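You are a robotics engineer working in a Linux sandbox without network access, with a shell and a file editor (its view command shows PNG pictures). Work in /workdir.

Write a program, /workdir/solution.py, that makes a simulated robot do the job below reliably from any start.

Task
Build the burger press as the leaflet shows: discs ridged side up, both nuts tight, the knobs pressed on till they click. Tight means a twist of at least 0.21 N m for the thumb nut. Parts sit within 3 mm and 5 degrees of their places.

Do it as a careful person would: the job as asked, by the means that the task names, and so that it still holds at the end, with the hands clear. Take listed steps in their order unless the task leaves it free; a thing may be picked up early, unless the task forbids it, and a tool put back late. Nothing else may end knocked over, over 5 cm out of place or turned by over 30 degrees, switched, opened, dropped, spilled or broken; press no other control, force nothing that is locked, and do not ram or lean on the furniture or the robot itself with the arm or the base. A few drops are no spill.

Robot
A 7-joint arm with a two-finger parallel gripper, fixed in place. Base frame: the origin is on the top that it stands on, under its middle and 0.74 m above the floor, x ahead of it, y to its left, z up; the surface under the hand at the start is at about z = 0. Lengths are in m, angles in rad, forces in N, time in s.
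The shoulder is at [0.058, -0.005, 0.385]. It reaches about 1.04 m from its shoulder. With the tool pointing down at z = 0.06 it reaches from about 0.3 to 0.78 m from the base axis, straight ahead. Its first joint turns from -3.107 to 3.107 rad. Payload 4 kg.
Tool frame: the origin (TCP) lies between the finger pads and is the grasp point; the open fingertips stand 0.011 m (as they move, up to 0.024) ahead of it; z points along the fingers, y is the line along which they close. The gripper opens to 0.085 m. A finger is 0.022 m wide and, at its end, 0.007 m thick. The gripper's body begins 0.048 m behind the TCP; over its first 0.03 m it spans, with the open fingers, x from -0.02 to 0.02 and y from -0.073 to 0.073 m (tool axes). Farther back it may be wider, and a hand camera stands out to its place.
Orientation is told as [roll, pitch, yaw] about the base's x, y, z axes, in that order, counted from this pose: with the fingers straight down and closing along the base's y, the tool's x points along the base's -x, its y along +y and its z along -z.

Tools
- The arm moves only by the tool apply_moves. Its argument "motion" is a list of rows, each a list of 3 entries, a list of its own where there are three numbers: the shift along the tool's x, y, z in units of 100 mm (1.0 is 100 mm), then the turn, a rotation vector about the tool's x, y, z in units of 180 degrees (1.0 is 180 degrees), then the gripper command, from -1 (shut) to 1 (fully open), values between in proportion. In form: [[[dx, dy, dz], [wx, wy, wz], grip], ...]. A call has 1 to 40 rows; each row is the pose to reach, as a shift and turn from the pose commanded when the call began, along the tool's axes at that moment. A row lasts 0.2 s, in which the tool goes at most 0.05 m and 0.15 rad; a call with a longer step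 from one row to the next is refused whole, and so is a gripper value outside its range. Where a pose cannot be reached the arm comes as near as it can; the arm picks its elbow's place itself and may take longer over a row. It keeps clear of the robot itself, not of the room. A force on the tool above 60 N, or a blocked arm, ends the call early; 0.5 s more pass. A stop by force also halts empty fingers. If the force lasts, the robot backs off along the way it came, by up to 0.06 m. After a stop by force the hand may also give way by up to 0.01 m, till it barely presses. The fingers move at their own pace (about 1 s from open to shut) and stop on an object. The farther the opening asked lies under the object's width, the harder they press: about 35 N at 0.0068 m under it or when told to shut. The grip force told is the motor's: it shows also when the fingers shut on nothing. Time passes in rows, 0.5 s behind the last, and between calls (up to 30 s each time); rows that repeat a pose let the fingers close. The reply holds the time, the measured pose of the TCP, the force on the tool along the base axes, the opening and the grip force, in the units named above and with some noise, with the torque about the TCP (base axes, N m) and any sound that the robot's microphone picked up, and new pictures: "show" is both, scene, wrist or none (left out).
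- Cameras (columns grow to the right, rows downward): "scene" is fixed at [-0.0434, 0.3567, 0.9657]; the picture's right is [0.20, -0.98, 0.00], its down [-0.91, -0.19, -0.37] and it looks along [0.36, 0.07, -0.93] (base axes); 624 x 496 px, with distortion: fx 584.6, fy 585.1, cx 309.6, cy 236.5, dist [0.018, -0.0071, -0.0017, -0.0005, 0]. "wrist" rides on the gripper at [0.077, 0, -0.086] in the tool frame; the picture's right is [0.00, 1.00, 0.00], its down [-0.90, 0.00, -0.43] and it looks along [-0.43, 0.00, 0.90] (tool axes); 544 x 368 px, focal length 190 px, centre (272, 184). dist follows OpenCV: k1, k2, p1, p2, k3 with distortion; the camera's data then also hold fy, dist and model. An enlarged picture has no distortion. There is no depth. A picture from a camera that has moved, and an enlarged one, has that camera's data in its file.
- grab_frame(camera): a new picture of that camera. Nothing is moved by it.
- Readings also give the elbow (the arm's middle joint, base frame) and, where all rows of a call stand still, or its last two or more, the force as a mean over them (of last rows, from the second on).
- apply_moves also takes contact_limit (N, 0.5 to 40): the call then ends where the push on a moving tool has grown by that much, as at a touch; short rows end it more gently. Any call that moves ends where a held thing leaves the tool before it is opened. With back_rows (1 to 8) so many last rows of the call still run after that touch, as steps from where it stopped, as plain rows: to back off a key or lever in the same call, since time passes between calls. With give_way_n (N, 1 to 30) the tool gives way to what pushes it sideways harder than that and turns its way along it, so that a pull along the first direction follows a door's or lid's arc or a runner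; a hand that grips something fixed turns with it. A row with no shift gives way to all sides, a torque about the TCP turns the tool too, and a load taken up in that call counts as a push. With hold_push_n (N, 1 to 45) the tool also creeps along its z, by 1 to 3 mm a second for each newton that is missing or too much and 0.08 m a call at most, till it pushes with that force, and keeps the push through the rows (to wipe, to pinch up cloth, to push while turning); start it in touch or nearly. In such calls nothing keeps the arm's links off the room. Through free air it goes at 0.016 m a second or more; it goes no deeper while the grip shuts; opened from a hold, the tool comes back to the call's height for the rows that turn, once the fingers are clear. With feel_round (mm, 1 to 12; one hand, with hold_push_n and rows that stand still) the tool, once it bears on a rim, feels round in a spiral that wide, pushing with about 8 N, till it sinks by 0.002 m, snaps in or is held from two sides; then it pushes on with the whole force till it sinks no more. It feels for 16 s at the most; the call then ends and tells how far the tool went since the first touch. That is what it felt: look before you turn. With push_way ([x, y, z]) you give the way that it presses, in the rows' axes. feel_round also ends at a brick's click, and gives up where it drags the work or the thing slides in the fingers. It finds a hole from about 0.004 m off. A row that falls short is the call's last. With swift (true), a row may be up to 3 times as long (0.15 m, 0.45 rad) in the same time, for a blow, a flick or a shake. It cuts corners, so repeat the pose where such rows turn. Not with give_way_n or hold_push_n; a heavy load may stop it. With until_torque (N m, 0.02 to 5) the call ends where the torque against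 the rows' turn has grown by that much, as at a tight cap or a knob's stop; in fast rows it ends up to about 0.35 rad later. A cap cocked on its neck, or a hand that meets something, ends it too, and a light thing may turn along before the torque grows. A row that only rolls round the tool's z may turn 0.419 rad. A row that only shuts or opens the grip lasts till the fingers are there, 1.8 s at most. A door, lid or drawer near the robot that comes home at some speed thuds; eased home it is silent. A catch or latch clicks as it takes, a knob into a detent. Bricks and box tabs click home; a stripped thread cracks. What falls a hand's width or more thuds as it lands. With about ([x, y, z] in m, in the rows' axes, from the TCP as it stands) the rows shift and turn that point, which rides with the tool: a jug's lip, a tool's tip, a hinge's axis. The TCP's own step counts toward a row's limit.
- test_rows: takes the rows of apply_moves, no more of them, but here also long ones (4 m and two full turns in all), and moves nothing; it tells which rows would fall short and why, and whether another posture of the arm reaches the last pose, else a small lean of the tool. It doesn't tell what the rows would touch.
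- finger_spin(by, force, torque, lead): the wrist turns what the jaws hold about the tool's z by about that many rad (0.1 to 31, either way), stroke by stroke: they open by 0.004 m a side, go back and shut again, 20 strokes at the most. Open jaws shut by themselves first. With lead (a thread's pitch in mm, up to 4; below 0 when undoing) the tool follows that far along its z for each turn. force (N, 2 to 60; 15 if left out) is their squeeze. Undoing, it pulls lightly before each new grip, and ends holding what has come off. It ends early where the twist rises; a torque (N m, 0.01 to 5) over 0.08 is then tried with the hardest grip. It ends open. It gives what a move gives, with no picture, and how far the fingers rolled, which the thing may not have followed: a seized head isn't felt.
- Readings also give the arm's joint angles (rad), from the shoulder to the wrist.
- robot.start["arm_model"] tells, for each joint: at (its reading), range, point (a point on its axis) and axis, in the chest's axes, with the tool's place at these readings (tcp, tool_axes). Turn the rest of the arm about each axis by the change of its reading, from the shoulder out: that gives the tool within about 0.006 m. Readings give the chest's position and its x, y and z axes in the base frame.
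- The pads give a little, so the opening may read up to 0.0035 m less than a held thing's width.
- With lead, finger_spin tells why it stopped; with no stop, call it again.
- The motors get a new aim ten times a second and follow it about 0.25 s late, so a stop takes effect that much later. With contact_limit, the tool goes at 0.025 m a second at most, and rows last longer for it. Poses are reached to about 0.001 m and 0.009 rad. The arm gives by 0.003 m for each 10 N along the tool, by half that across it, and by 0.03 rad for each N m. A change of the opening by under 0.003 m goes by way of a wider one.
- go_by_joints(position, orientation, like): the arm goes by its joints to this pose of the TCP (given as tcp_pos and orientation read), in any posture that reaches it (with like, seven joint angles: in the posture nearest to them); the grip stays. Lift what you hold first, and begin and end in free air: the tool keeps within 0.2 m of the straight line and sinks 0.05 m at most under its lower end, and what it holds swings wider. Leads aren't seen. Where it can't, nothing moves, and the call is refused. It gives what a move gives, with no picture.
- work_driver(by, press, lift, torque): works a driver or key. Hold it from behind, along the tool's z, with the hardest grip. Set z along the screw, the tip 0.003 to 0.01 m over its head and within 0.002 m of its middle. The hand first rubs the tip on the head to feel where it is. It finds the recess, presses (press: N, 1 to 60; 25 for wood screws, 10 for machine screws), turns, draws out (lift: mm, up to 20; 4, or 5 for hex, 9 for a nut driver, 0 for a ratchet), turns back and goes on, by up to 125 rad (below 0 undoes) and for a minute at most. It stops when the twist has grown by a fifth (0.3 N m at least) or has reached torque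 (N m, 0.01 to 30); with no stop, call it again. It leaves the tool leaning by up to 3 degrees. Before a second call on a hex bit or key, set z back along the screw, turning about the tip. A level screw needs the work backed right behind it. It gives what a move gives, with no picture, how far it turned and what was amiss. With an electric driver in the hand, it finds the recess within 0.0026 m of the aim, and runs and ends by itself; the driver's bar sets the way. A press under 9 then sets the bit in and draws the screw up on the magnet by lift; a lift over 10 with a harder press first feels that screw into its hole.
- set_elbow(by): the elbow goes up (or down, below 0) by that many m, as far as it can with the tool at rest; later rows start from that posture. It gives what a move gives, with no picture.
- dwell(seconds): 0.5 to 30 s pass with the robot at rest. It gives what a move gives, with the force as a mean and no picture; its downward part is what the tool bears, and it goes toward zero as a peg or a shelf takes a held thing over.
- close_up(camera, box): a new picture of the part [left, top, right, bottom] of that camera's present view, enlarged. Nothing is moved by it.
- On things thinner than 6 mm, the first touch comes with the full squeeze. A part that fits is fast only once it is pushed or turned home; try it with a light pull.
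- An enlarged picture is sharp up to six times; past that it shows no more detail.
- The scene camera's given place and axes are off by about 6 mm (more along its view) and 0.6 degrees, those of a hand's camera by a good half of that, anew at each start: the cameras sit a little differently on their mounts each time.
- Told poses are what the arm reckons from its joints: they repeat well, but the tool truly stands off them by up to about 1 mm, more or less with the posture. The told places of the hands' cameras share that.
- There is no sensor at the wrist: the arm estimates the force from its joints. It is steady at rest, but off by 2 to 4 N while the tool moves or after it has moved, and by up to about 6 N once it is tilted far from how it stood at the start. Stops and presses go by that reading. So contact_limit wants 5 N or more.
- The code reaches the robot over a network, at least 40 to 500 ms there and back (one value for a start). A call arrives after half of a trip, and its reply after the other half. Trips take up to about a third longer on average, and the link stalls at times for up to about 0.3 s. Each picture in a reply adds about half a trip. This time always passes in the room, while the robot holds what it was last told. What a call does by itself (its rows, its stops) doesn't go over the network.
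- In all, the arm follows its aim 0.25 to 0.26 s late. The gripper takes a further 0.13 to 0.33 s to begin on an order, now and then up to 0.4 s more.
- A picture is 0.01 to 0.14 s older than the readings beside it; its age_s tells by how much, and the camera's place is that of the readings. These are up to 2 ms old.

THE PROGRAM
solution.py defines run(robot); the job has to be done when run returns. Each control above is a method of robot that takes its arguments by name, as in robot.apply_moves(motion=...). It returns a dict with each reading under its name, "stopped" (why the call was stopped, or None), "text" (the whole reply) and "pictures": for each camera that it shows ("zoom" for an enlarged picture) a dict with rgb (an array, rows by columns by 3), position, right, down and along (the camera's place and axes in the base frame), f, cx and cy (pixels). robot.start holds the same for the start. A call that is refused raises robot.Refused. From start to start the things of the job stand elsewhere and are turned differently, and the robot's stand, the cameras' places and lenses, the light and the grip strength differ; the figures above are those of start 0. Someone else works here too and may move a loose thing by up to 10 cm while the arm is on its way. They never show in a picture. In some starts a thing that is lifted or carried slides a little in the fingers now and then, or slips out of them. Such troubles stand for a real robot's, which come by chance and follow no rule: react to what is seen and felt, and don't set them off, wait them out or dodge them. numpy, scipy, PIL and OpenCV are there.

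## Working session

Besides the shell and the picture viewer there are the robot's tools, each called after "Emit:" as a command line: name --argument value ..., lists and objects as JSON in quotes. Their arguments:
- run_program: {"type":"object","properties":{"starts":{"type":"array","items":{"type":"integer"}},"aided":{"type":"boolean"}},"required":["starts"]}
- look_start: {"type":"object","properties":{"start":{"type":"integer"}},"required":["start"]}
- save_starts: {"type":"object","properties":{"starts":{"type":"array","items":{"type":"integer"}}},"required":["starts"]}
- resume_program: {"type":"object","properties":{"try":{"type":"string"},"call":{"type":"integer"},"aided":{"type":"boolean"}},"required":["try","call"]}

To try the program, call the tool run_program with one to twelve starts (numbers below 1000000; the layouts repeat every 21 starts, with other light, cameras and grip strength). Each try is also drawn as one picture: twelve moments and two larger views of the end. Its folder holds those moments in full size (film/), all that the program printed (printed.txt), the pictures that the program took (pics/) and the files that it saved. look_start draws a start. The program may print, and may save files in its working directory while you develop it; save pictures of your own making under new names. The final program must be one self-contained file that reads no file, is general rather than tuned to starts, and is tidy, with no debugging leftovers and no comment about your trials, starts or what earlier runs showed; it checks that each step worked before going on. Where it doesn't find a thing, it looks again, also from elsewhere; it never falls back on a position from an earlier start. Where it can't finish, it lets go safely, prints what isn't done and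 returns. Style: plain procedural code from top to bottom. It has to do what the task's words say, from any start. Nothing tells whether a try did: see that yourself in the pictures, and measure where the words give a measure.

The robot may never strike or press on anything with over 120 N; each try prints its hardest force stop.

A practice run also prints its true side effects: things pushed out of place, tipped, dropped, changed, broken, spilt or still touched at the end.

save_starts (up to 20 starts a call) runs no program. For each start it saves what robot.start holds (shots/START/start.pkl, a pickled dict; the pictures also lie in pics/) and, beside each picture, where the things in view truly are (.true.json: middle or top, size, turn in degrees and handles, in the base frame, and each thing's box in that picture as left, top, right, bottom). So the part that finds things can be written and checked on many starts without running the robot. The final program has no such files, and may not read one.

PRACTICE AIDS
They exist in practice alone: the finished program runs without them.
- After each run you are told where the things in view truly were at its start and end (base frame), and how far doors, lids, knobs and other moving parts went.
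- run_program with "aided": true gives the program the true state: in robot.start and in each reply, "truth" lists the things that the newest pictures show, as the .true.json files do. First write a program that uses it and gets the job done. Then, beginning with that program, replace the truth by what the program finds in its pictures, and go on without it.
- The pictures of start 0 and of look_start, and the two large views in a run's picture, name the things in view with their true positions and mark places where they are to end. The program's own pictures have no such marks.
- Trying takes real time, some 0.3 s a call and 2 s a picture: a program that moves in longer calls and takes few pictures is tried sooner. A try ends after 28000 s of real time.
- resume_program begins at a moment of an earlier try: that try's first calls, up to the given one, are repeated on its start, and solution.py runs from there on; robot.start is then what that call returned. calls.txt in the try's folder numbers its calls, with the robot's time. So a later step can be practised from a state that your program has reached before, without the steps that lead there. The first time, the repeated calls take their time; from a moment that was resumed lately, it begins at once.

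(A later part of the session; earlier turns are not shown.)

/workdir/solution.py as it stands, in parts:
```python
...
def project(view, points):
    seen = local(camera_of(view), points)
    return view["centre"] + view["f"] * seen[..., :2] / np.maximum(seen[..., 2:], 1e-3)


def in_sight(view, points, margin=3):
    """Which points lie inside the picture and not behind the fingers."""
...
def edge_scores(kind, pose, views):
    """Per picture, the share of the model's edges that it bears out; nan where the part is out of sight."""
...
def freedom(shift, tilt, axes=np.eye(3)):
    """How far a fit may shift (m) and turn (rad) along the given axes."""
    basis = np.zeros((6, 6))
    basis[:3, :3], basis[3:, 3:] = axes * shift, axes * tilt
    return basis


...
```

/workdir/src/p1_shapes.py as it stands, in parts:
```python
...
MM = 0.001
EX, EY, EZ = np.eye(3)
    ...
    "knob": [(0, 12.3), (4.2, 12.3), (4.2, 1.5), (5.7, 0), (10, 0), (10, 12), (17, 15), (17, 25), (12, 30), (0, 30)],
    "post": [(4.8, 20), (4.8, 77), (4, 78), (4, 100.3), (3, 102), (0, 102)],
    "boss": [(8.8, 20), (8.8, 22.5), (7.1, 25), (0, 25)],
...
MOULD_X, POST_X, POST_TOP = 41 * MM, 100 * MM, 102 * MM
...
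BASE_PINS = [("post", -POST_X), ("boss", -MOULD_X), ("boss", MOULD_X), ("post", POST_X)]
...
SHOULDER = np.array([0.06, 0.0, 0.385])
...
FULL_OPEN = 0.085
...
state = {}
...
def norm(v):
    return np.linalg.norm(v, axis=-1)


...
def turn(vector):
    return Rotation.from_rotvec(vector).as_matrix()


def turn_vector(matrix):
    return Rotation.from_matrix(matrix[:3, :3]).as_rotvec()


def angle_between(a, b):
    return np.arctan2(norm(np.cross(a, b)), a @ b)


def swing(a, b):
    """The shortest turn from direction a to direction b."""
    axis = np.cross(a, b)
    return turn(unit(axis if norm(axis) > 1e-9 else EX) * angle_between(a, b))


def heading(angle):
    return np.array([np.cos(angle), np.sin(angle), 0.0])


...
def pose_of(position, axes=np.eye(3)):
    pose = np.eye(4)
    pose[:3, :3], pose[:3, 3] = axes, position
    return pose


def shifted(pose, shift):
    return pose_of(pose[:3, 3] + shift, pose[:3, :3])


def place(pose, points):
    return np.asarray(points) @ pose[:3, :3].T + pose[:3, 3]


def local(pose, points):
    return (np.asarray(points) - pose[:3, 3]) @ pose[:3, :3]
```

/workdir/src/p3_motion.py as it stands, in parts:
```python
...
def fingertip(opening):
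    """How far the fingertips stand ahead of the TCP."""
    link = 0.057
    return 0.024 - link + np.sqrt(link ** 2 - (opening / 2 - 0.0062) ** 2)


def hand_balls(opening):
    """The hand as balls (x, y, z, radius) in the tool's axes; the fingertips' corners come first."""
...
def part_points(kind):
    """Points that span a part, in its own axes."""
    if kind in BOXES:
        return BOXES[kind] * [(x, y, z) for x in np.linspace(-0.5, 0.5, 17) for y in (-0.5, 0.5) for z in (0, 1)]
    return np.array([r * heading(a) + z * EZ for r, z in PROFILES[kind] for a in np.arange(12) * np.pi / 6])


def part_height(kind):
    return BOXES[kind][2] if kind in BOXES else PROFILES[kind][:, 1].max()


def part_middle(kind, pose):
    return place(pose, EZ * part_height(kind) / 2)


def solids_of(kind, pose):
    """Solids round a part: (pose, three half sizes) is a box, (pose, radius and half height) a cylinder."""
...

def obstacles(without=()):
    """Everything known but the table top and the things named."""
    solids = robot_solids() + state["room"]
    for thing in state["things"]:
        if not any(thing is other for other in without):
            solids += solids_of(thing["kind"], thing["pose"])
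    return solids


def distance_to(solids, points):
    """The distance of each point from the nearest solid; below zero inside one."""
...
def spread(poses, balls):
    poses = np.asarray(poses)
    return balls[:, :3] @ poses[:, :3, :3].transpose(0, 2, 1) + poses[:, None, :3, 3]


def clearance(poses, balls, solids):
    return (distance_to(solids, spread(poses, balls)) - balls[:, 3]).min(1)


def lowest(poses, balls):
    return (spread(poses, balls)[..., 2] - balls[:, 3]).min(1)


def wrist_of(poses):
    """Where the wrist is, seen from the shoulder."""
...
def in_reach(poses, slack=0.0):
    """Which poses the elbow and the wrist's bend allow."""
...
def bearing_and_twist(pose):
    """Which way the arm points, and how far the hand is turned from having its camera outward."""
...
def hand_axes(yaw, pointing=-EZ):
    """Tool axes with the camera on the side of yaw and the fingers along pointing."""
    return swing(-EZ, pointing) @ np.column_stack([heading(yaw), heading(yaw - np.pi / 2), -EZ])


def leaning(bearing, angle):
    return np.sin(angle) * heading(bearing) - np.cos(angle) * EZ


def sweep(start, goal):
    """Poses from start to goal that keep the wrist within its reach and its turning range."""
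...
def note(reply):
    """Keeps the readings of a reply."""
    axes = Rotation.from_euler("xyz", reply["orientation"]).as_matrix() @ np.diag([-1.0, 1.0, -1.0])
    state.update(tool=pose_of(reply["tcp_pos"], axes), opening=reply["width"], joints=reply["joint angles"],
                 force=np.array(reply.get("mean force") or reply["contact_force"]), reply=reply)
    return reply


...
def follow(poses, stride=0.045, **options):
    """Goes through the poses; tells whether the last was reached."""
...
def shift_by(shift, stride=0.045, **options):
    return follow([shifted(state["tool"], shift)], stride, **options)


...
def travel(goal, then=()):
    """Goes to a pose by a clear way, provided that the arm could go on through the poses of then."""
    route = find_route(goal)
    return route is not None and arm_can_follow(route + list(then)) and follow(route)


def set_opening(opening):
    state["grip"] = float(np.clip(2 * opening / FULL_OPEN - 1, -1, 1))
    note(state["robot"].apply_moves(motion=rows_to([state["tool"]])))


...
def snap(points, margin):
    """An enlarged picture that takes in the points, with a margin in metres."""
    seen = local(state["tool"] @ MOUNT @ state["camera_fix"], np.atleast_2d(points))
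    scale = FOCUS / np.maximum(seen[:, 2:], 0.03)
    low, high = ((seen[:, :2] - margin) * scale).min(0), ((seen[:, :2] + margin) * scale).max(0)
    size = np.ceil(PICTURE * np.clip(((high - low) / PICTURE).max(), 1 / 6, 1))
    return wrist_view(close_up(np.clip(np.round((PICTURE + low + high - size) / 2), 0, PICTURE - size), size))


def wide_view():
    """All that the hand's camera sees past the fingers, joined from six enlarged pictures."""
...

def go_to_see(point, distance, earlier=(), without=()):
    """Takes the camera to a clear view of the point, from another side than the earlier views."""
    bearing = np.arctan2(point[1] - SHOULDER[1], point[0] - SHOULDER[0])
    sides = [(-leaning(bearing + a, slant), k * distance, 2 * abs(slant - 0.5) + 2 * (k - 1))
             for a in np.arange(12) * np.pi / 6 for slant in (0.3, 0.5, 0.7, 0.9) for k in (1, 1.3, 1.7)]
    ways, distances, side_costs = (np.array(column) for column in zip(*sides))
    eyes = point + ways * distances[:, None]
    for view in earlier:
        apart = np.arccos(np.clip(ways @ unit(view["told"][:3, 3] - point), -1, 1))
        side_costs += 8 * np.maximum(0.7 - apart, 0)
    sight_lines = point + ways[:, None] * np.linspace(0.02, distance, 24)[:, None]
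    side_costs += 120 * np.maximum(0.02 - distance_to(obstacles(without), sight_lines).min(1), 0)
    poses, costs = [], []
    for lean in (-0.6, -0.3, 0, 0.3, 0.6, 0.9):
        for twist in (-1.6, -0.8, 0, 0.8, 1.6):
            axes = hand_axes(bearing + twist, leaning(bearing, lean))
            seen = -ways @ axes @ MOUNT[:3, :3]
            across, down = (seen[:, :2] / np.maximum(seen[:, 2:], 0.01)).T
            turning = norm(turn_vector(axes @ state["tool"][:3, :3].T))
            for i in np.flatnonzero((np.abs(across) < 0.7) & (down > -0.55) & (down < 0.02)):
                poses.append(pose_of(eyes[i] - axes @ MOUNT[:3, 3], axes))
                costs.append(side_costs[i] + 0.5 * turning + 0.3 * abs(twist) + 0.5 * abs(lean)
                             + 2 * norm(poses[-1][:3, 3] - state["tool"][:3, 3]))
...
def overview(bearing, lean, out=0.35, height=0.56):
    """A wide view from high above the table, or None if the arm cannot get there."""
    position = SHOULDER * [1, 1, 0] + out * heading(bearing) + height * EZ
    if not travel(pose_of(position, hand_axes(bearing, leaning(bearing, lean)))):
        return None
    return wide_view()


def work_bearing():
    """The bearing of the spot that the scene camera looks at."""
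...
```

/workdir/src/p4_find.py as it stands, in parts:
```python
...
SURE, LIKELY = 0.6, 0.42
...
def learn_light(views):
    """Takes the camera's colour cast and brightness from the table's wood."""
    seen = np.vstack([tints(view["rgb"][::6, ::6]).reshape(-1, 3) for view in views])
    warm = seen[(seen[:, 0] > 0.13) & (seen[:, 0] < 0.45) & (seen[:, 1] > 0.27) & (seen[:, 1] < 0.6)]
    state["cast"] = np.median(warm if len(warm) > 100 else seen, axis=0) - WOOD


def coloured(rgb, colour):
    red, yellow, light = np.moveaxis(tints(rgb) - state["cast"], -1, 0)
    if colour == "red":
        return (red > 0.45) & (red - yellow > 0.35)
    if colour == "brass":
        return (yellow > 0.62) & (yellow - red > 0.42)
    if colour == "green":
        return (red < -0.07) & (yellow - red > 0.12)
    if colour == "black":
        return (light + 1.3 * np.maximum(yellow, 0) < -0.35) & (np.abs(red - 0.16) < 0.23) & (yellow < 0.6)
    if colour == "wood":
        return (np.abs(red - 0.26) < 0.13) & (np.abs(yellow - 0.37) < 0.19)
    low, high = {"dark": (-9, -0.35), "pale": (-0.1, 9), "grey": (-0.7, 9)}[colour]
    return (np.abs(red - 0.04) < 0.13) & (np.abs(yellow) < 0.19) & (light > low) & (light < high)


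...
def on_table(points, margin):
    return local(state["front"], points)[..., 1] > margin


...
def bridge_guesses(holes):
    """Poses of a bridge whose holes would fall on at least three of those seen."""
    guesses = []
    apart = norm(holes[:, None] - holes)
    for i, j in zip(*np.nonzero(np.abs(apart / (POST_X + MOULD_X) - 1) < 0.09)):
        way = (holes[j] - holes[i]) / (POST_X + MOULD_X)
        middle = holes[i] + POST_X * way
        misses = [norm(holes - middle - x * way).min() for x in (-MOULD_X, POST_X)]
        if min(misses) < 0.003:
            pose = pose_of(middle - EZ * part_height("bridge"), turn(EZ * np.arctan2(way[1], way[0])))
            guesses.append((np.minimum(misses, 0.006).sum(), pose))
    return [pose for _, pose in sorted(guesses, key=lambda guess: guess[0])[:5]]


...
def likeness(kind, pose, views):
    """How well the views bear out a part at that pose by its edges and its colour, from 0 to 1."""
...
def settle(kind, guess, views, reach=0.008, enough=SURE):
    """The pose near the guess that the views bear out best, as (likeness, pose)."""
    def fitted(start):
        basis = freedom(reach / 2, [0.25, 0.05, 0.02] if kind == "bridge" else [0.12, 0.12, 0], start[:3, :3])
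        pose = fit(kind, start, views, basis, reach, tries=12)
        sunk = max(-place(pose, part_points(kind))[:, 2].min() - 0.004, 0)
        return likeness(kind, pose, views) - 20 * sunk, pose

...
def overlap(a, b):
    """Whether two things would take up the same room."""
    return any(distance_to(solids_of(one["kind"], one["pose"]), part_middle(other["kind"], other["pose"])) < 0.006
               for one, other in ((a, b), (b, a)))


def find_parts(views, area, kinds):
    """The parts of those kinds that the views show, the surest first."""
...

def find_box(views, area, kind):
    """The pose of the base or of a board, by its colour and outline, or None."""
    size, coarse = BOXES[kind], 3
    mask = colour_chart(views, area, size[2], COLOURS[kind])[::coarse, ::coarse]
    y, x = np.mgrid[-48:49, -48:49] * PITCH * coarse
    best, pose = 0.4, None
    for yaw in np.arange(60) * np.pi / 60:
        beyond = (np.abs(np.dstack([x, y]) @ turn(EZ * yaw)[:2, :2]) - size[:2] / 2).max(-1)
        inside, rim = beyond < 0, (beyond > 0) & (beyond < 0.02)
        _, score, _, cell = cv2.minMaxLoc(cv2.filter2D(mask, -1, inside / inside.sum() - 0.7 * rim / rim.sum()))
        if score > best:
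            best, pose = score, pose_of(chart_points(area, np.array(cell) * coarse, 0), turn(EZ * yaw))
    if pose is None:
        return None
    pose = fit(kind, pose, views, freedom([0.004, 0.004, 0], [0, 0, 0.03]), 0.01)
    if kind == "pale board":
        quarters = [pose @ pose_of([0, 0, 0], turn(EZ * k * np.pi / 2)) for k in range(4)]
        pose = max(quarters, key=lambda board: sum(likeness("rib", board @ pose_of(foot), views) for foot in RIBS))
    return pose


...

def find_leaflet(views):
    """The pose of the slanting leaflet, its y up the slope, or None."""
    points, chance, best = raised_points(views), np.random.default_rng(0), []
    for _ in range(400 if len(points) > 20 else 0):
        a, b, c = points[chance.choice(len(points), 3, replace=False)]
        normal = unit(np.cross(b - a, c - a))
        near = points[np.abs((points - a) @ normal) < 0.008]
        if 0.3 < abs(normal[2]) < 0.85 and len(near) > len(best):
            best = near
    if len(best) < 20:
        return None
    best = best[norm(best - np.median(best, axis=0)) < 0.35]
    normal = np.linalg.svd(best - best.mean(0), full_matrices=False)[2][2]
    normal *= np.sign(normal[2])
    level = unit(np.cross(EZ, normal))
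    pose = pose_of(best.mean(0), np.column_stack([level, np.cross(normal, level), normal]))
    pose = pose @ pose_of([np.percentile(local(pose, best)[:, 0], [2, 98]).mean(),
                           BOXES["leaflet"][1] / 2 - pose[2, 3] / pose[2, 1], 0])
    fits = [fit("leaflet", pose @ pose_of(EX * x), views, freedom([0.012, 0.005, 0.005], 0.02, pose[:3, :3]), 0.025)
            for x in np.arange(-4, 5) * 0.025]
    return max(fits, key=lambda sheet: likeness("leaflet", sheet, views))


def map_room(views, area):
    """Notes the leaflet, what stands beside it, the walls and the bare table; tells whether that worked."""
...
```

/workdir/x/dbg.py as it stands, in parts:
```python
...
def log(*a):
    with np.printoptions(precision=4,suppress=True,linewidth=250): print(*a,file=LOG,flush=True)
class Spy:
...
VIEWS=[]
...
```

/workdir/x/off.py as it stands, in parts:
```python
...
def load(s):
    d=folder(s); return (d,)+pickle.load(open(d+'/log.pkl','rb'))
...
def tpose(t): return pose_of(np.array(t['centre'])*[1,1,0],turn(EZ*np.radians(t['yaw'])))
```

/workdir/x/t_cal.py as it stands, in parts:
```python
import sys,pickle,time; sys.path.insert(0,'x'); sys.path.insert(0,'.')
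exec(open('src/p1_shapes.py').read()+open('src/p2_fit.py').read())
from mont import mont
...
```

View /workdir/v/a.jpg

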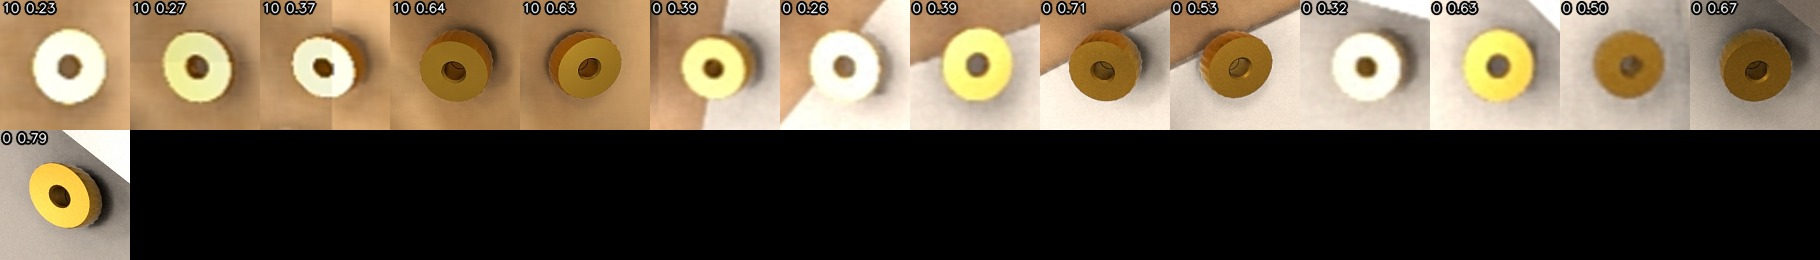

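```bash
cd /workdir && python3 - <<'E'
s=open('src/p4_find.py').read()
s=s.replace('''        return (yellow > 0.62) & (yellow - red > 0.42)
''','''        glaring = (light > 0.33) & (red < 0.12) & (yellow - red > 0.08)
        return (yellow > 0.62) & (yellow - red > 0.42) | glaring
''')
s=s.replace("- 20 * sunk, pose","- 20 * sunk - 0.04 * (pose[2, 2] < 0.9), pose")
open('src/p4_find.py','w').write(s)
s=open('src/p1_shapes.py').read()
s=s.replace('''    "post": [(4.8, 20), (4.8, 77)''','''    "rod": [(6, 74), (6, 86.5), (4.5, 88), (4, 88), (4, 98.8), (2.8, 100), (0, 100)],
    "post": [(4.8, 77)''')
open('src/p1_shapes.py','w').write(s)
s=open('src/p3_motion.py').read()
s=s.replace('def go_to_see(point, distance, earlier=(), without=()):','def go_to_see(point, distance, earlier=(), without=(), twists=(-1.6, -0.8, 0, 0.8, 1.6)):').replace('for twist in (-1.6, -0.8, 0, 0.8, 1.6):','for twist in twists:')
s=s.replace('''def obstacles(without=()):
    """Everything known but the table top and the things named."""''','''def obstacles(without=()):
    """Everything known but the table top, the boards and the things named."""''')
s=s.replace('''def lowest(poses, balls):
    return (spread(poses, balls)[..., 2] - balls[:, 3]).min(1)
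''','''def lowest(poses, balls):
    """How near the balls come to the table and the boards."""
    points = spread(poses, balls)
    return (np.minimum(points[..., 2], distance_to(state["boards"], points)) - balls[:, 3]).min(1)
''')
s=s.replace('''    position = SHOULDER * [1, 1, 0] + out * heading(bearing) + height * EZ
    if not travel(pose_of(position, hand_axes(bearing, leaning(bearing, lean)))):
        return None
    return wide_view()
''','''    for way in (bearing, 0.9 * bearing, 0.8 * bearing, 0.7 * bearing):
        position = SHOULDER * [1, 1, 0] + out * heading(way) + height * EZ
        if travel(pose_of(position, hand_axes(bearing, leaning(bearing, lean)))):
            return wide_view()
    return None
''')
open('src/p3_motion.py','w').write(s)
E
cat > src/p5_look.py <<'E'
# ---------------------------------------------------------------------------
# Looking round
# ---------------------------------------------------------------------------
def things_of(kind, fitted=False):
    return [thing for thing in state["things"] if thing["kind"] == kind and thing.get("fitted", False) == fitted]


def forget(thing):
    state["things"] = [other for other in state["things"] if other is not thing]


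def middle_of(thing):
    return part_middle(thing["kind"], thing["pose"])


def add_things(found):
    """Notes the parts found, as far as some of their kind are unaccounted for."""
    for thing in found:
        known = sum(other["kind"] == thing["kind"] for other in state["things"])
        if known < COUNTS[thing["kind"]] and not any(overlap(thing, other) for other in state["things"]):
            doubts = [spot for kind, spot in state["mistaken"] if kind == thing["kind"]]
            if thing["score"] > SURE or all(norm(spot - middle_of(thing)) > 0.02 for spot in doubts):
                state["things"].append(thing)


def fit_camera(views):
    """Finds how the camera sits on the hand, and where the base is, from the base's posts and bosses.

    Returns the typical miss in pixels."""
    base = state["base"]
    for reach in (0.012, 0.002):
        seen = []
        for view in views:
            rough = fit("base", base["pose"], [view], freedom(reach / 3, reach / 3), reach)
            for name, x in BASE_PINS:
                pin = fit(name, rough @ pose_of(x * EX), [view], freedom([0.0007, 0.0007, 0], 0), 0.002)
                top = EZ * part_height(name)
                if in_sight(view, place(pin, top), 12) and edge_scores(name, pin, [view])[0] > 0.35:
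                    seen.append((view, x * EX + top, project(view, place(pin, top))))
        if len(seen) < 10:
            return np.inf
        start = base["pose"]

        def misses(x):
            state["camera_fix"] = pose_of(x[:3], turn(x[3:6]))
            base["pose"] = start @ pose_of([x[6], x[7], 0], turn(EZ * x[8]))
            pixels = [project(view, place(base["pose"], point)) - pixel for view, point, pixel in seen]
            return np.concatenate(pixels + [30 * x[:6]])

        left = misses(least_squares(misses, np.zeros(9), loss="soft_l1", f_scale=0.4, x_scale=MM).x)
    return np.median(np.abs(left))


def calibrate(overviews):
    """Looks at the base with the hand turned every way, and fits the camera to those views."""
    base, views, earlier = state["base"], [], []
    for twist in (-2.3, -1.2, 0, 1.2, 2.3):
        if go_to_see(place(base["pose"], 0.05 * EZ), 0.25, earlier[-2:], [base], (twist - 0.2, twist + 0.2)):
            for side in (-1, 1):
                views.append(snap(place(base["pose"], [(side * MOULD_X, 0, 0.02), (side * POST_X, 0, 0.1)]), 0.025))
            earlier.append(views[-1])
    return len(earlier) > 2 and fit_camera(overviews + views) < 1


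def survey():
    """Maps the table, calibrates the camera on the base and notes the parts; tells whether that worked."""
    ahead = work_bearing()
    side = 1 if bearing_and_twist(state["tool"])[0] > ahead else -1
    area = state["area"] = (SHOULDER + 0.3 * heading(ahead), 0.9)
    state.update(things=[], boards=[])
    plan = [(0.75, 0.3), (0.25, 0.1), (-0.25, 0.1), (-0.75, 0.3)]
    views = [view for view in (overview(ahead + side * off, lean) for off, lean in plan) if view]
    if len(views) < 2:
        return False
    learn_light(views)
    pose = find_box(views, area, "base") if map_room(views, area) else None
    if pose is None:
        return False
    state["base"] = {"kind": "base", "pose": pose, "fitted": True}
    state["things"] = [state["base"]]
    unknown_parts = (pose_of([0, 0, 0]), np.array([3, 3, 0.1]))
    state["boards"] = [unknown_parts]
    calibrated = calibrate(views)
    state["boards"] = []
    if not calibrated or not map_room(views, area):
        return False
    for kind in ("dark board", "pale board"):
        pose = find_box(views, area, kind)
        if pose is not None:
            state["boards"] += [(middle, half + [2 * MM, 2 * MM, 0]) for middle, half in solids_of(kind, pose)]
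    add_things(find_parts(views, area, COUNTS))
    return True


def search(kind):
    """Looks over the table from one place after another till a loose part of that kind shows."""
    plan = [(0, 0.1, 0.35, 0.5), (-0.5, 0.2, 0.4, 0.45), (-1.0, -0.2, 0.3, 0.35), (-1.6, -0.3, 0.25, 0.25),
            (-0.5, -0.4, 0.25, 0.25), (0.5, -0.3, 0.3, 0.3), (0.9, 0.2, 0.4, 0.45), (0.4, 0.4, 0.55, 0.45),
            (-0.7, 0.5, 0.6, 0.4)]
    views = []
    for off, lean, out, height in plan:
        view = overview(work_bearing() + off, lean, out, height)
        if view:
            views = views[-1:] + [view]
            add_things(thing for thing in find_parts(views, state["area"], [kind]) if thing["score"] > LIKELY)
        if things_of(kind):
            return True
    return False


def snap_part(kind, pose, margin):
    return snap(place(pose, part_points(kind)), margin)


def spot_again(thing, view):
    """The pose at which a wide view shows a part that has left its place, or None."""
    others = [other for other in state["things"] if other is not thing and other is not state["base"]]
    for found in find_parts([view], (middle_of(thing), 0.3), [thing["kind"]]):
        if found["score"] > 0.85 * LIKELY and not any(overlap(found, other) for other in others):
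            return found["pose"]
    return None


def inspect(thing):
    """Measures a loose part from two sides; tells whether it was found."""
    kind, taken, good = thing["kind"], [], []
    for _ in range(5):
        if not go_to_see(middle_of(thing), 0.28 if kind in ("bridge", "punch") else 0.23, taken[-2:], [thing]):
            return False
        view = snap_part(kind, thing["pose"], 0.025)
        taken.append(view)
        score, pose = settle(kind, thing["pose"], good + [view])
        if likeness(kind, pose, [view]) < LIKELY:
            moved = spot_again(thing, snap_part(kind, thing["pose"], 0.13))
            if moved is None:
                continue
            good, view = [], snap_part(kind, moved, 0.025)
            score, pose = settle(kind, moved, [view])
        if score > LIKELY:
            thing["pose"] = pose
            good = [other for other in good + [view] if likeness(kind, pose, [other]) > LIKELY]
            if len(good) > 1:
                return True
    return False


E
cat > src/p6_hand.py <<'E'
# ---------------------------------------------------------------------------
# Picking up and putting down
# ---------------------------------------------------------------------------
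# In mm: the width, the heights between which the fingers may bear, the height
# of the spot to grip, and how far behind the fingertips that spot best lies.
GRIPS = {"disc": (53, 0, 10, 6, 3.5), "ring": (59, 0, 36, 24, 12), "punch": (12, 15, 86, 68, 18),
         "sleeve": (22, 0, 48, 34, 13), "bridge": (34, 0, 12, 7, 4.5), "nut": (29, 5, 18, 12, 7),
         "knob": (34, 15, 25, 20, 11)}
GRIPS = {name: np.array(sizes) * MM for name, sizes in GRIPS.items()}
STRAIGHT = 0.12


def bearing_length(kind, held):
    """Over what length the pads bear on a part that has this pose in the hand."""
    width, low, high = GRIPS[kind][:3]
    heights = np.linspace(low, high, 21)
    lengths = []
    for along in np.linspace(-0.1, 0.1, 51) if kind == "bridge" else [0]:
        x, _, z = place(held, np.outer(heights, EZ) + along * EX).T
        depth = fingertip(width) - z
        lengths.append(((np.abs(x) < 0.0095) & (depth > 0.0005) & (depth < 0.035)).mean() * (high - low))
    return max(lengths)


def resting_hand(kind, held, tilt):
    """The tool's pose that lays a held part on the origin, its axis tilted so far from upright."""
    axis = hand_axes(0) @ held[:3, 2]
    tool = pose_of([0, 0, 0], swing(axis, -leaning(np.arctan2(-axis[1], -axis[0]), tilt)) @ hand_axes(0))
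    middle, points = part_middle(kind, tool @ held), place(tool @ held, part_points(kind))
    return shifted(tool, -np.array([middle[0], middle[1], points[:, 2].min()]))


def can_rest(kind, held, tilt):
    balls = hand_balls(GRIPS[kind][0])
    heights = place(resting_hand(kind, held, tilt), balls[:, :3])[:, 2]
    return np.all(heights - 1.15 * balls[:, 3] > 0.0018)


def ready_to_fit(kind, held):
    """Whether a part with this pose in the hand can go to its place without being put down first."""
    off = abs(place(held, EZ * GRIPS[kind][3])[0])
    return (angle_between(held[:3, 2], -EZ) < STRAIGHT and off < (0.017 if kind == "bridge" else 0.0075)
            and bearing_length(kind, held) > 0.003)


def ways_to_hold(kind):
    """Poses of a part in the hand from which it can be fitted or set down, each with a cost."""
    width, _, _, spot, best_depth = GRIPS[kind]
    ways = []
    for pitch in np.radians(np.r_[-150:151:10]):
        axes = (hand_axes(0) @ turn(EY * pitch)).T
        for aside in np.array([0, -8, 8, -15, 15, -35, 35] if kind == "bridge" else [0, -4, 4, -8, 8]) * MM:
            for short in np.array([0, 1.5, 3, 5, 7, 10, 13]) * MM:
                held = pose_of([aside, 0, fingertip(width) - best_depth + short], axes) @ pose_of(-EZ * spot)
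                length = bearing_length(kind, held)
                if length < 0.004:
                    continue
                steps = (0 if ready_to_fit(kind, held) else 1 if can_rest(kind, held, 0)
                         else 2 if kind != "bridge" and can_rest(kind, held, np.pi / 2) else None)
                if steps is not None:
                    ways.append((5 * steps + abs(pitch) + 60 * abs(aside) + 120 * short + 0.012 / length, held))
    return ways


def plan_grasps(thing):
    """Tool poses and openings that take the part with room all round, the best first."""
    kind, pose = thing["kind"], thing["pose"]
    width, frames = GRIPS[kind][0], [(0, pose)]
    if kind in ("ring", "sleeve") and pose[2, 2] < 0.5:
        frames.append((0, pose @ pose_of(EZ * part_height(kind), turn(EX * np.pi))))
    if kind == "bridge":
        roll, middle = np.arctan2(pose[2, 1], pose[2, 2]), EZ * part_height(kind) / 2
        frames += [(3 * abs(k * roll), pose @ pose_of(middle, turn(-EX * k * roll)) @ pose_of(-middle)) for k in (0.5, 1)]
    rolls = np.linspace(0, 2 * np.pi, 2 if kind == "bridge" else 24, endpoint=False)
    if kind != "bridge":
        frames = [(0, frame @ pose_of([0, 0, 0], turn(EZ * np.arctan2(frame[2, 1], frame[2, 0])))) for _, frame in frames]
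    frames = [(cost, frame @ pose_of([0, 0, 0], turn(EZ * roll))) for cost, frame in frames for roll in rolls]
    (frame_costs, frames), (way_costs, ways) = (map(np.array, zip(*pairs)) for pairs in (frames, ways_to_hold(kind)))
    tools = (frames[:, None] @ np.linalg.inv(ways)).reshape(-1, 4, 4)
    costs = (frame_costs[:, None] + way_costs).ravel()
    good = (tools[:, 2, 2] < -0.4) & in_reach(tools)
    tools, costs = tools[good], costs[good]
    twist = np.abs(bearing_and_twist(tools)[1])
    costs += 0.2 * twist + 3 * np.maximum(twist - 2.2, 0) + 2 * np.abs(tools[:, 2, 1]) + 2 * (1 + tools[:, 2, 2])
    costs += 0.7 * ~in_reach(tools, -0.012)
    for failed in thing.get("failed", []):
        costs += 4 * (np.abs(tools[:, :3, 1] @ failed[:3, 1]) > 0.9) * (tools[:, :3, 2] @ failed[:3, 2] > 0.97)
    good = lowest(tools, hand_balls(width)) > 0.0017
    order = np.argsort(costs[good])[:900]
    tools, costs, plans = tools[good][order], costs[good][order], []
    for gap, gap_cost in ((0.007, 0), (0.003, 0.8)):
        balls = hand_balls(width + 2 * gap)
        room = np.min([clearance(tools @ pose_of(-EZ * back), balls, obstacles([thing])) for back in (0, 0.03)], axis=0)
        floor = lowest(tools, balls * [1, 1, 1, 1.15])
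        total = costs + gap_cost + 250 * np.maximum(0.012 - room, 0)
        plans += [(total[i], tools[i], width + 2 * gap) for i in np.flatnonzero((room > 0.0015) & (floor > 0.0017))]
    chosen = []
    for _, tool, opening in sorted(plans, key=lambda plan: plan[0]):
        if len(chosen) < 12 and all(np.abs(tool - other)[:3, :3].max() > 0.15 for other, _ in chosen):
            chosen.append((tool, opening))
    return chosen


def still_held():
    """Whether the part is still in the fingers; a lost one is noted as lying under the hand."""
    thing = state["held"]
    if thing is not None and state["opening"] < GRIPS[thing["kind"]][0] / 2:
        state["held"] = None
        spot = (state["tool"] @ thing["pose"])[:3, 3] * [1, 1, 0]
        state["things"].append({"kind": thing["kind"], "pose": pose_of(spot)})
        set_opening(FULL_OPEN)
    return state["held"] is not None


def look_in_hand():
    """Measures how the held part sits in the fingers; tells whether it was seen there."""
    if not still_held():
        return False
    kind, held = state["held"]["kind"], state["held"]["pose"]
    points = place(held, part_points(kind))
    view = snap(place(state["tool"], points[points[:, 0] > -0.03]), 0.012)
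    tool, grip = state["tool"], place(held, EZ * GRIPS[kind][3]) * [kind != "bridge", 1, 1]
    results = []
    for pitch, play in ((0, 1), (0, 4), (-0.2, 4), (0.2, 4), (-0.45, 4), (0.45, 4)):
        start = tool @ pose_of(grip, turn(EY * pitch)) @ shifted(held, -grip)
        basis = freedom(np.array([play, 0.4, play]) * MM, [0.005, 0.025 * play, 0.005], tool[:3, :3])
        pose = fit(kind, start, [view], basis, 0.0025 * play)
        results.append((likeness(kind, pose, [view]) - 0.01 * play, pose))
    score, pose = max(results, key=lambda result: result[0])
    if score > 0.3:
        state["held"]["pose"] = np.linalg.inv(tool) @ pose
    return score > 0.3


def pick_up(thing):
    """Takes a measured part and lifts it clear; tells whether it is in the hand."""
    kind, width = thing["kind"], GRIPS[thing["kind"]][0]
    for grasp, opening in plan_grasps(thing):
        engaged = fingertip(opening) - local(grasp, place(thing["pose"], part_points(kind)))[:, 2].min()
        entry = grasp @ pose_of(-EZ * min(engaged + 0.008, 0.06))
        if abs(state["opening"] - opening) > 0.003:
            set_opening(opening)
        if travel(entry @ pose_of(-EZ * 0.025), then=[entry, grasp]):
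            break
    else:
        thing["blocked"] = True
        return False
    view = snap_part(kind, thing["pose"], 0.012)
    now = fit(kind, thing["pose"], [view], freedom([MM, MM, 0], 0), 0.003)
    if likeness(kind, now, [view]) < 0.33 or norm(now[:3, 3] - thing["pose"][:3, 3]) > 0.002:
        return False
    thing.setdefault("failed", []).append(grasp)
    if not follow([entry]):
        return False
    follow([grasp], contact_limit=9)
    if norm(state["tool"][:3, 3] - grasp[:3, 3]) < 0.0035:
        set_opening(0)
        if -0.004 < state["opening"] - width < 0.003:
            forget(thing)
            state["held"] = {"kind": kind, "pose": np.linalg.inv(state["tool"]) @ thing["pose"]}
            lifted = shifted(state["tool"], EZ * 0.014)
            follow([lifted, lifted @ pose_of(-EZ * 0.03)], stride=0.015)
            return still_held()
        set_opening(opening)
    follow([entry @ pose_of(-EZ * 0.025)], stride=0.02)
    return False


def let_go(gap=0.005, back=0.05):
    """Opens the fingers a little and draws them off the part; returns the part."""
    thing = {"kind": state["held"]["kind"], "pose": state["tool"] @ state["held"]["pose"]}
    set_opening(max(state["opening"], GRIPS[thing["kind"]][0]) + 2 * gap)
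    state["held"] = None
    state["things"].append(thing)
    follow([state["tool"] @ pose_of(-EZ * (back + 0.025 * (thing["kind"] == "punch")))], stride=0.025)
    return thing


def free_spots(kind, held, tilt):
    """Tool poses that lay the held part on bare table within easy reach, the best first."""
    spots = np.array([SHOULDER * [1, 1, 0] + out * heading(work_bearing() + off)
                      for out in np.arange(0.32, 0.67, 0.03) for off in np.arange(-1.5, 1.5, 0.06)])
    solids = obstacles() + state["boards"]
    spots = spots[on_table(spots, 0.07) & (distance_to(solids, spots) > 0.035)]
    rest = resting_hand(kind, held, tilt)
    tools = np.array([pose_of(spot, axes) @ rest for axes in turn(np.outer(np.arange(12) * np.pi / 6, EZ))
                      for spot in spots]).reshape(-1, 4, 4)
    tools = tools[in_reach(tools, -0.015) & (np.abs(bearing_and_twist(tools)[1]) < 2.2)]
    outline = spread(tools, place(held, part_points(kind)[::3]))
    room = np.minimum(distance_to(solids, outline), local(state["front"], outline)[..., 1] - 0.04).min(1)
    costs = 40 * np.maximum(0.075 - room, 0) + 2 * norm(tools[:, :3, 3] - state["tool"][:3, 3])
    costs += 0.15 * np.abs(tools - state["tool"])[:, :3, :3].sum((1, 2))
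    tools = tools[room > 0.015][np.argsort(costs[room > 0.015])][:300]
    balls = hand_balls(GRIPS[kind][0] + 0.014)
    return tools[(clearance(tools, balls, obstacles()) > 0.015) & (clearance(tools, balls, state["boards"]) > 0.004)]


def put_down():
    """Sets the held part on a free spot, as upright as the hand allows; tells whether the hand is empty."""
    for _ in range(3):
        if not still_held():
            return True
        kind, held = state["held"]["kind"], state["held"]["pose"]
        tilts = [0, 0.1, 0.2, 0.35, np.pi / 2, 1.2, np.pi, angle_between(held[:3, 2], -EZ)]
        tilt = next((tilt for tilt in tilts if can_rest(kind, held, tilt)), tilts[-1])
        for tool in free_spots(kind, held, tilt)[:60:4]:
            if travel(shifted(tool, EZ * 0.04), then=[tool]) or not still_held():
                break
        else:
            continue
        look_in_hand()
        if state["held"] and np.abs(place(state["held"]["pose"] - held, part_points(kind))).max() < 0.0025:
            follow([shifted(tool, EZ * 0.006)], stride=0.02)
            follow([shifted(tool, -EZ * 0.0012)], stride=0.002, contact_limit=7)
            if still_held():
                let_go(0.006)
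    return state["held"] is None


E
cat > src/p7_build.py <<'E'
# ---------------------------------------------------------------------------
# Building
# ---------------------------------------------------------------------------
# For each kind, in mm above the table: where its underside sits, and the top
# of what it has to pass over; then the shape that shows where it goes, and
# the height of that shape's origin.
SEATS = {"disc": (20, 25, "boss", 0), "ring": (20, 32, "disc", 20), "punch": (32, 56, "ring", 20),
         "sleeve": (20, 102, "post", 0), "bridge": (68, 132, "post", 0), "nut": (80, 102, "post", 0),
         "knob": (120, 132, "rod", 32)}
STEPS = [(kind, side * x) for kind, x in (("disc", MOULD_X), ("ring", MOULD_X), ("punch", MOULD_X), ("sleeve", POST_X))
         for side in (-1, 1)]
STEPS += [("bridge", 0.0), ("nut", -POST_X), ("nut", POST_X), ("knob", -MOULD_X), ("knob", MOULD_X)]


def seat_of(kind, x):
    return state["base"]["pose"] @ pose_of([x, 0, SEATS[kind][0] * MM])


def tool_for(seat, yaw):
    """The tool's pose that puts the held part on the seat, the camera on the side of yaw in the seat's axes."""
    back = np.linalg.inv(state["held"]["pose"])
    spin = yaw - np.arctan2(back[1, 0], back[0, 0])
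    if state["held"]["kind"] == "bridge":
        spin = np.pi * np.round(spin / np.pi)
    return seat @ pose_of([0, 0, 0], turn(EZ * spin)) @ back


def go_over(kind, seat):
    """Carries the held part to where the camera sees its seat past it; returns the yaw to fit it at, or None."""
    yaws = np.linspace(0, 2 * np.pi, 2 if kind == "bridge" else 24, endpoint=False)
    tools = np.array([tool_for(seat, yaw) for yaw in yaws])
    balls = hand_balls(GRIPS[kind][0] + 0.01)
    room = clearance(tools, balls, obstacles())
    twists = bearing_and_twist(tools)[1]
    costs = 0.3 * np.abs(twists) + np.abs(np.sin(yaws))
    costs += 150 * np.maximum(0.015 - clearance(tools, balls[balls[:, 3] > 0], obstacles()), 0)
    rise = max(SEATS[kind][1] + 25, 115) * MM - seat[2, 3]
    for i in [i for i in np.argsort(costs) if room[i] > 0][:8]:
        above = shifted(tools[i], EZ * rise)
        aside = turn(EZ * np.sign(twists[i]) * 1.2 * (kind == "bridge"))
        lookout = above @ pose_of([0, 0, 0], aside) @ pose_of(-EX * 0.04)
        if travel(lookout, then=sweep(lookout, above) + [tools[i]]):
            return yaws[i]
        if not still_held():
            break
    return None


def sight_seat(kind, x):
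    """The seat as the camera now sees it, or None if it isn't where it was."""
    _, _, guide, height = SEATS[kind]
    base, spots = state["base"]["pose"], []
    for along in (-POST_X, POST_X) if kind == "bridge" else (x,):
        expected = base @ pose_of([along, 0, height * MM])
        view = snap_part(guide, expected, 0.012)
        pose = fit(guide, expected, [view], freedom([0.0015, 0.0015, 0], 0), 0.005)
        if not edge_scores(guide, pose, [view])[0] > 0.38:
            return None
        spots.append(pose[:3, 3] * [1, 1, 0])
    way = spots[1] - spots[0] if kind == "bridge" else base[:3, 0]
    return pose_of(np.mean(spots, axis=0) + EZ * SEATS[kind][0] * MM, turn(EZ * np.arctan2(way[1], way[0])))


def height_over(seat):
    """How far the held part is above its seat."""
    return (state["tool"] @ state["held"]["pose"])[2, 3] - seat[2, 3]


def line_up(kind, x):
    """Holds the part just over what it has to pass; returns its seat and the yaw, or None."""
    yaw = go_over(kind, seat_of(kind, x))
    if yaw is None or not look_in_hand():
        return None
    seat = sight_seat(kind, x)
    if seat is None:
        state["base"]["doubtful"] = True
        return None
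    entry = shifted(seat, EZ * (SEATS[kind][1] - SEATS[kind][0] + 5) * MM)
    way = sweep(state["tool"], tool_for(shifted(seat, EZ * height_over(seat)), yaw))[1:]
    for _ in range(4):
        if not ready_to_fit(kind, state["held"]["pose"]):
            return None
        if not follow(way + [tool_for(entry, yaw)], stride=0.025) or not look_in_hand():
            return None
        way = []
        points = place(state["held"]["pose"], part_points(kind))
        if norm(place(state["tool"] - tool_for(entry, yaw), points)[:, :2]).max() < 0.0005:
            break
    return seat, yaw


def lower(seat, yaw, limit):
    follow([tool_for(shifted(seat, -EZ * 0.0015), yaw)], stride=0.004, contact_limit=limit)
    return still_held()


E
sed -i 's/^MOULD_X, POST_X/COUNTS = {"disc": 2, "ring": 2, "punch": 2, "sleeve": 2, "bridge": 1, "nut": 2, "knob": 2}\nMOULD_X, POST_X/' src/p1_shapes.py
cat >> x/dbg.py <<'E'
def brief(r):
    if isinstance(r,np.ndarray) and r.shape==(4,4): return f'<{np.round(r[:3,3]*1e3,1).tolist()} z{np.round(r[:3,2],3).tolist()}>'.replace(', ',',')
    if isinstance(r,dict): return r['kind']+brief(r['pose'])+(f" s{r['score']:.2f}" if 'score' in r else '') if 'kind' in r else f"v{r.get('id')}"
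    if isinstance(r,(list,tuple)): return '('+' '.join(brief(x) for x in r[:3])+(f' ..{len(r)}' if len(r)>3 else '')+')'
    if isinstance(r,(float,np.floating)): return f'{r:.4g}'
    if isinstance(r,np.ndarray): return str(np.round(r,4).tolist()) if r.size<7 else f'arr{r.shape}'
    return str(r)
def trace(name,after=None):
    f=globals().get(name)
    if f is None: return
    def g(*a,**k):
        t0=time.process_time(); r=f(*a,**k)
        log('#',name,*[brief(x) for x in a],'->',brief(r),after() if after else '',f'cpu {time.process_time()-t0:.1f}',f'v{len(VIEWS)-1}'); return r
    globals()[name]=g
_fit=fit; QUIET=[0]
def fit(kind,pose,views,*a,**k):
    r=_fit(kind,pose,views,*a,**k)
    import sys
    who=sys._getframe(1).f_code.co_name
    if who not in('fitted','fit_camera','<listcomp>','find_leaflet','find_box','look_in_hand'): log('   fit',who,kind,brief(views),brief(r),'moved',np.round((r-pose)[:3,3]*1e3,1),edge_scores(kind,r,views))
    elif who=='look_in_hand': QUIET.append(round(float(likeness(kind,r,views)),2))
    return r
for n in 'survey search inspect spot_again plan_grasps pick_up put_down let_go go_over sight_seat line_up lower map_room find_box check_seated refind_base screw_on press_on fit_part fetch work_in'.split(): trace(n)
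trace('fit_camera',lambda:(np.round(state['camera_fix'][:3,3]*1e3,1),np.round(turn_vector(state['camera_fix'])*1e3,1),brief(state['base'])))
trace('look_in_hand',lambda:(brief(state['held']),QUIET[-6:]))
trace('add_things',lambda:'\n   '.join(brief(t) for t in state['things']))
def checkpoint(tag):
    pickle.dump({k:v for k,v in state.items() if k not in('robot','reply')},open(f"state_{state['robot'].n}.pkl",'wb')); log('CHECKPOINT',tag,state['robot'].n)
E
cat > x/e7.py <<'E'
def run(robot):
    robot=Spy(robot)
    state.update(robot=robot,camera_fix=np.eye(4),room=[],boards=[],things=[],mistaken=[],held=None,grip=1.0)
    note(robot.start)
    shift_by(EZ*(0.4-state['tool'][2,3]))
    if not survey(): print('survey failed'); return
    for kind,x in STEPS[:10]:
        checkpoint(kind)
        for attempt in range(6):
            if not things_of(kind) and not search(kind): print('no',kind); return
            th=things_of(kind)[0]
            if not inspect(th): forget(th); continue
            if not pick_up(th): continue
            look_in_hand()
            if not state['held']: continue
            r=line_up(kind,x) if ready_to_fit(kind,state['held']['pose']) else None
            if r is None: put_down(); continue
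            if kind=='nut': checkpoint('nut lined up'); return
            if not lower(*r,12): continue
            h=height_over(r[0]); print(kind,attempt,round(h*1e3,1),end='; ')
            let_go()['fitted']=True
            if h>.003: return
            break
        else: print('gave up',kind); return
E
cat src/p*.py x/dbg.py x/e7.py > solution.py
cat > x/t_plan.py <<'E'
exec(open('x/off.py').read())
from multiprocessing import Pool
def one(s):
    fix,got=pickle.load(open(f'x/cache/fine{s}.pkl','rb')); state.update(pickle.load(open(f'x/cache/room{s}.pkl','rb'))); o=others(s)
    state['boards']=[(m,h+[.002,.002,0]) for k,n in(('dark board','mould board'),('pale board','press parts board')) for m,h in solids_of(k,tpose(o[n]))]
    state['things']=[dict(kind=k,pose=P) for k,t,i,P,q in got]; txt=f'{s}: '; t0=time.time()
    if s==18: state['things'].append(dict(kind='knob',pose=pose_of([-.029,-.184,.03],turn(EX*np.pi))))
    for th in state['things']:
        k=th['kind']
        if k=='base': continue
        G=plan_grasps(th)
        if not G: txt+=f'{k} NONE; '; continue
        g,op=G[0]; held=np.linalg.inv(g)@th['pose']; room=clearance([g],hand_balls(op),obstacles([th]))[0]
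        if not ready_to_fit(k,held) or room<.006: txt+=f"{k} r{norm(th['pose'][:2,3]):.2f} tilt{np.degrees(angle_between(th['pose'][:3,2],EZ)):.0f} tool{np.degrees(angle_between(g[:3,2],-EZ)):.0f} phi{np.degrees(angle_between(held[:3,2],-EZ)):.0f} len{bearing_length(k,held)*1e3:.0f} room{room*1e3:.0f} n{len(G)}; "
    return txt+f'{time.time()-t0:.0f}s'
if __name__=='__main__':
    for l in Pool(2).map(one,[int(a) for a in sys.argv[1:]] or range(21)): print(l)
E
export OMP_NUM_THREADS=1 OPENBLAS_NUM_THREADS=1; time python3 x/t_plan.py
```

```text
0: punch r0.88 tilt0 tool30 phi30 len37 room107 n12; ring r0.75 tilt0 tool10 phi10 len24 room24 n12; bridge r0.44 tilt0 tool0 phi0 len9 room4 n12; knob r0.27 tilt0 tool20 phi20 len10 room15 n12; sleeve r0.32 tilt0 tool10 phi10 len27 room15 n12; 14s
1: nut r0.82 tilt0 tool10 phi10 len12 room23 n12; disc r0.23 tilt0 tool20 phi20 len6 room14 n12; bridge r0.71 tilt27 tool0 phi27 len6 room50 n12; 15s
2: nut r0.80 tilt90 tool10 phi100 len13 room84 n12; disc r0.25 tilt0 tool20 phi20 len6 room29 n12; knob NONE; sleeve r0.72 tilt0 tool0 phi0 len27 room6 n12; 16s
3: nut r0.29 tilt90 tool30 phi60 len12 room6 n12; knob r0.15 tilt0 tool40 phi40 len10 room17 n11; sleeve r0.20 tilt0 tool30 phi30 len27 room18 n12; 16s
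4: nut r0.80 tilt0 tool10 phi10 len12 room80 n12; bridge r0.76 tilt20 tool10 phi10 len7 room98 n12; disc r0.29 tilt0 tool10 phi10 len7 room21 n12; nut r0.78 tilt0 tool40 phi40 len13 room13 n12; 16s
5: nut r0.78 tilt90 tool20 phi110 len13 room97 n12; bridge r0.67 tilt0 tool0 phi0 len9 room3 n12; 16s
6: ring r0.29 tilt0 tool0 phi0 len24 room5 n12; disc r0.26 tilt0 tool10 phi10 len6 room19 n12; nut r0.84 tilt0 tool20 phi20 len12 room33 n12; knob r0.85 tilt180 tool40 phi140 len10 room101 n12; 16s
7: ring r0.19 tilt0 tool30 phi30 len26 room42 n12; bridge r0.79 tilt8 tool12 phi20 len9 room14 n9; nut r0.84 tilt0 tool20 phi20 len12 room61 n12; disc r0.31 tilt0 tool10 phi10 len7 room38 n12; 16s
8: disc r0.84 tilt0 tool20 phi20 len6 room27 n12; ring r0.96 tilt12 tool50 phi60 len21 room21 n6; knob r0.27 tilt0 tool20 phi20 len10 room15 n12; 14s
9: ring r0.29 tilt0 tool10 phi10 len24 room13 n12; knob r0.65 tilt90 tool30 phi60 len10 room39 n12; disc r0.30 tilt0 tool10 phi10 len7 room68 n12; 15s
10: sleeve r0.23 tilt90 tool40 phi130 len9 room15 n7; punch r0.84 tilt0 tool20 phi20 len37 room40 n12; disc r0.81 tilt0 tool10 phi10 len6 room26 n12; 15s
11: sleeve r0.32 tilt0 tool10 phi10 len27 room13 n12; knob r0.19 tilt0 tool30 phi30 len10 room22 n12; 15s
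12: ring r0.29 tilt0 tool10 phi10 len24 room19 n12; disc r0.21 tilt0 tool20 phi20 len6 room11 n12; knob r0.85 tilt180 tool60 phi120 len7 room20 n12; 13s
13: knob r0.24 tilt0 tool20 phi20 len10 room55 n12; nut r0.17 tilt33 tool34 phi50 len8 room2 n9; knob r0.22 tilt0 tool30 phi30 len10 room20 n12; sleeve r0.29 tilt0 tool10 phi10 len27 room33 n12; 14s
14: nut r0.87 tilt0 tool30 phi30 len13 room59 n12; sleeve r0.83 tilt0 tool20 phi20 len27 room35 n12; disc r0.43 tilt11 tool11 phi0 len5 room2 n12; 15s
15: sleeve r0.78 tilt0 tool10 phi10 len27 room42 n12; nut r0.83 tilt90 tool15 phi90 len13 room16 n9; sleeve r0.95 tilt0 tool40 phi40 len27 room31 n12; knob r0.85 tilt0 tool20 phi20 len10 room69 n12; 15s
16: knob r0.24 tilt0 tool20 phi20 len10 room39 n12; sleeve r0.34 tilt89 tool29 phi60 len16 room4 n12; knob r0.25 tilt0 tool20 phi20 len10 room28 n12; nut r0.29 tilt0 tool10 phi10 len12 room36 n12; bridge r0.44 tilt33 tool16 phi16 len9 room43 n12; sleeve r0.22 tilt0 tool20 phi20 len27 room42 n12; 15s
17: disc r0.29 tilt14 tool7 phi10 len7 room13 n12; nut r0.78 tilt0 tool10 phi10 len12 room18 n12; bridge r0.80 tilt0 tool20 phi20 len9 room21 n7; sleeve r0.53 tilt90 tool20 phi70 len16 room23 n12; knob r0.85 tilt0 tool20 phi20 len10 room40 n12; 15s
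18: sleeve r0.25 tilt0 tool10 phi10 len27 room29 n12; nut r0.21 tilt0 tool30 phi30 len13 room38 n12; knob r0.19 tilt180 tool40 phi140 len10 room38 n12; 15s
19: sleeve r0.24 tilt0 tool10 phi10 len27 room52 n12; nut r0.58 tilt0 tool20 phi20 len12 room16 n12; punch r0.88 tilt11 tool29 phi40 len30 room14 n12; punch r0.83 tilt13 tool17 phi30 len37 room65 n12; 15s
20: disc r0.26 tilt0 tool30 phi30 len6 room16 n12; punch r0.22 tilt0 tool30 phi30 len37 room41 n12; bridge r0.81 tilt5 tool15 phi20 len9 room34 n9; knob r0.77 tilt65 tool5 phi70 len7 room12 n12; nut r0.77 tilt0 tool10 phi10 len12 room14 n12; 14s
real	2m58.027s
user	5m8.037s
sys	0m4.499s
```

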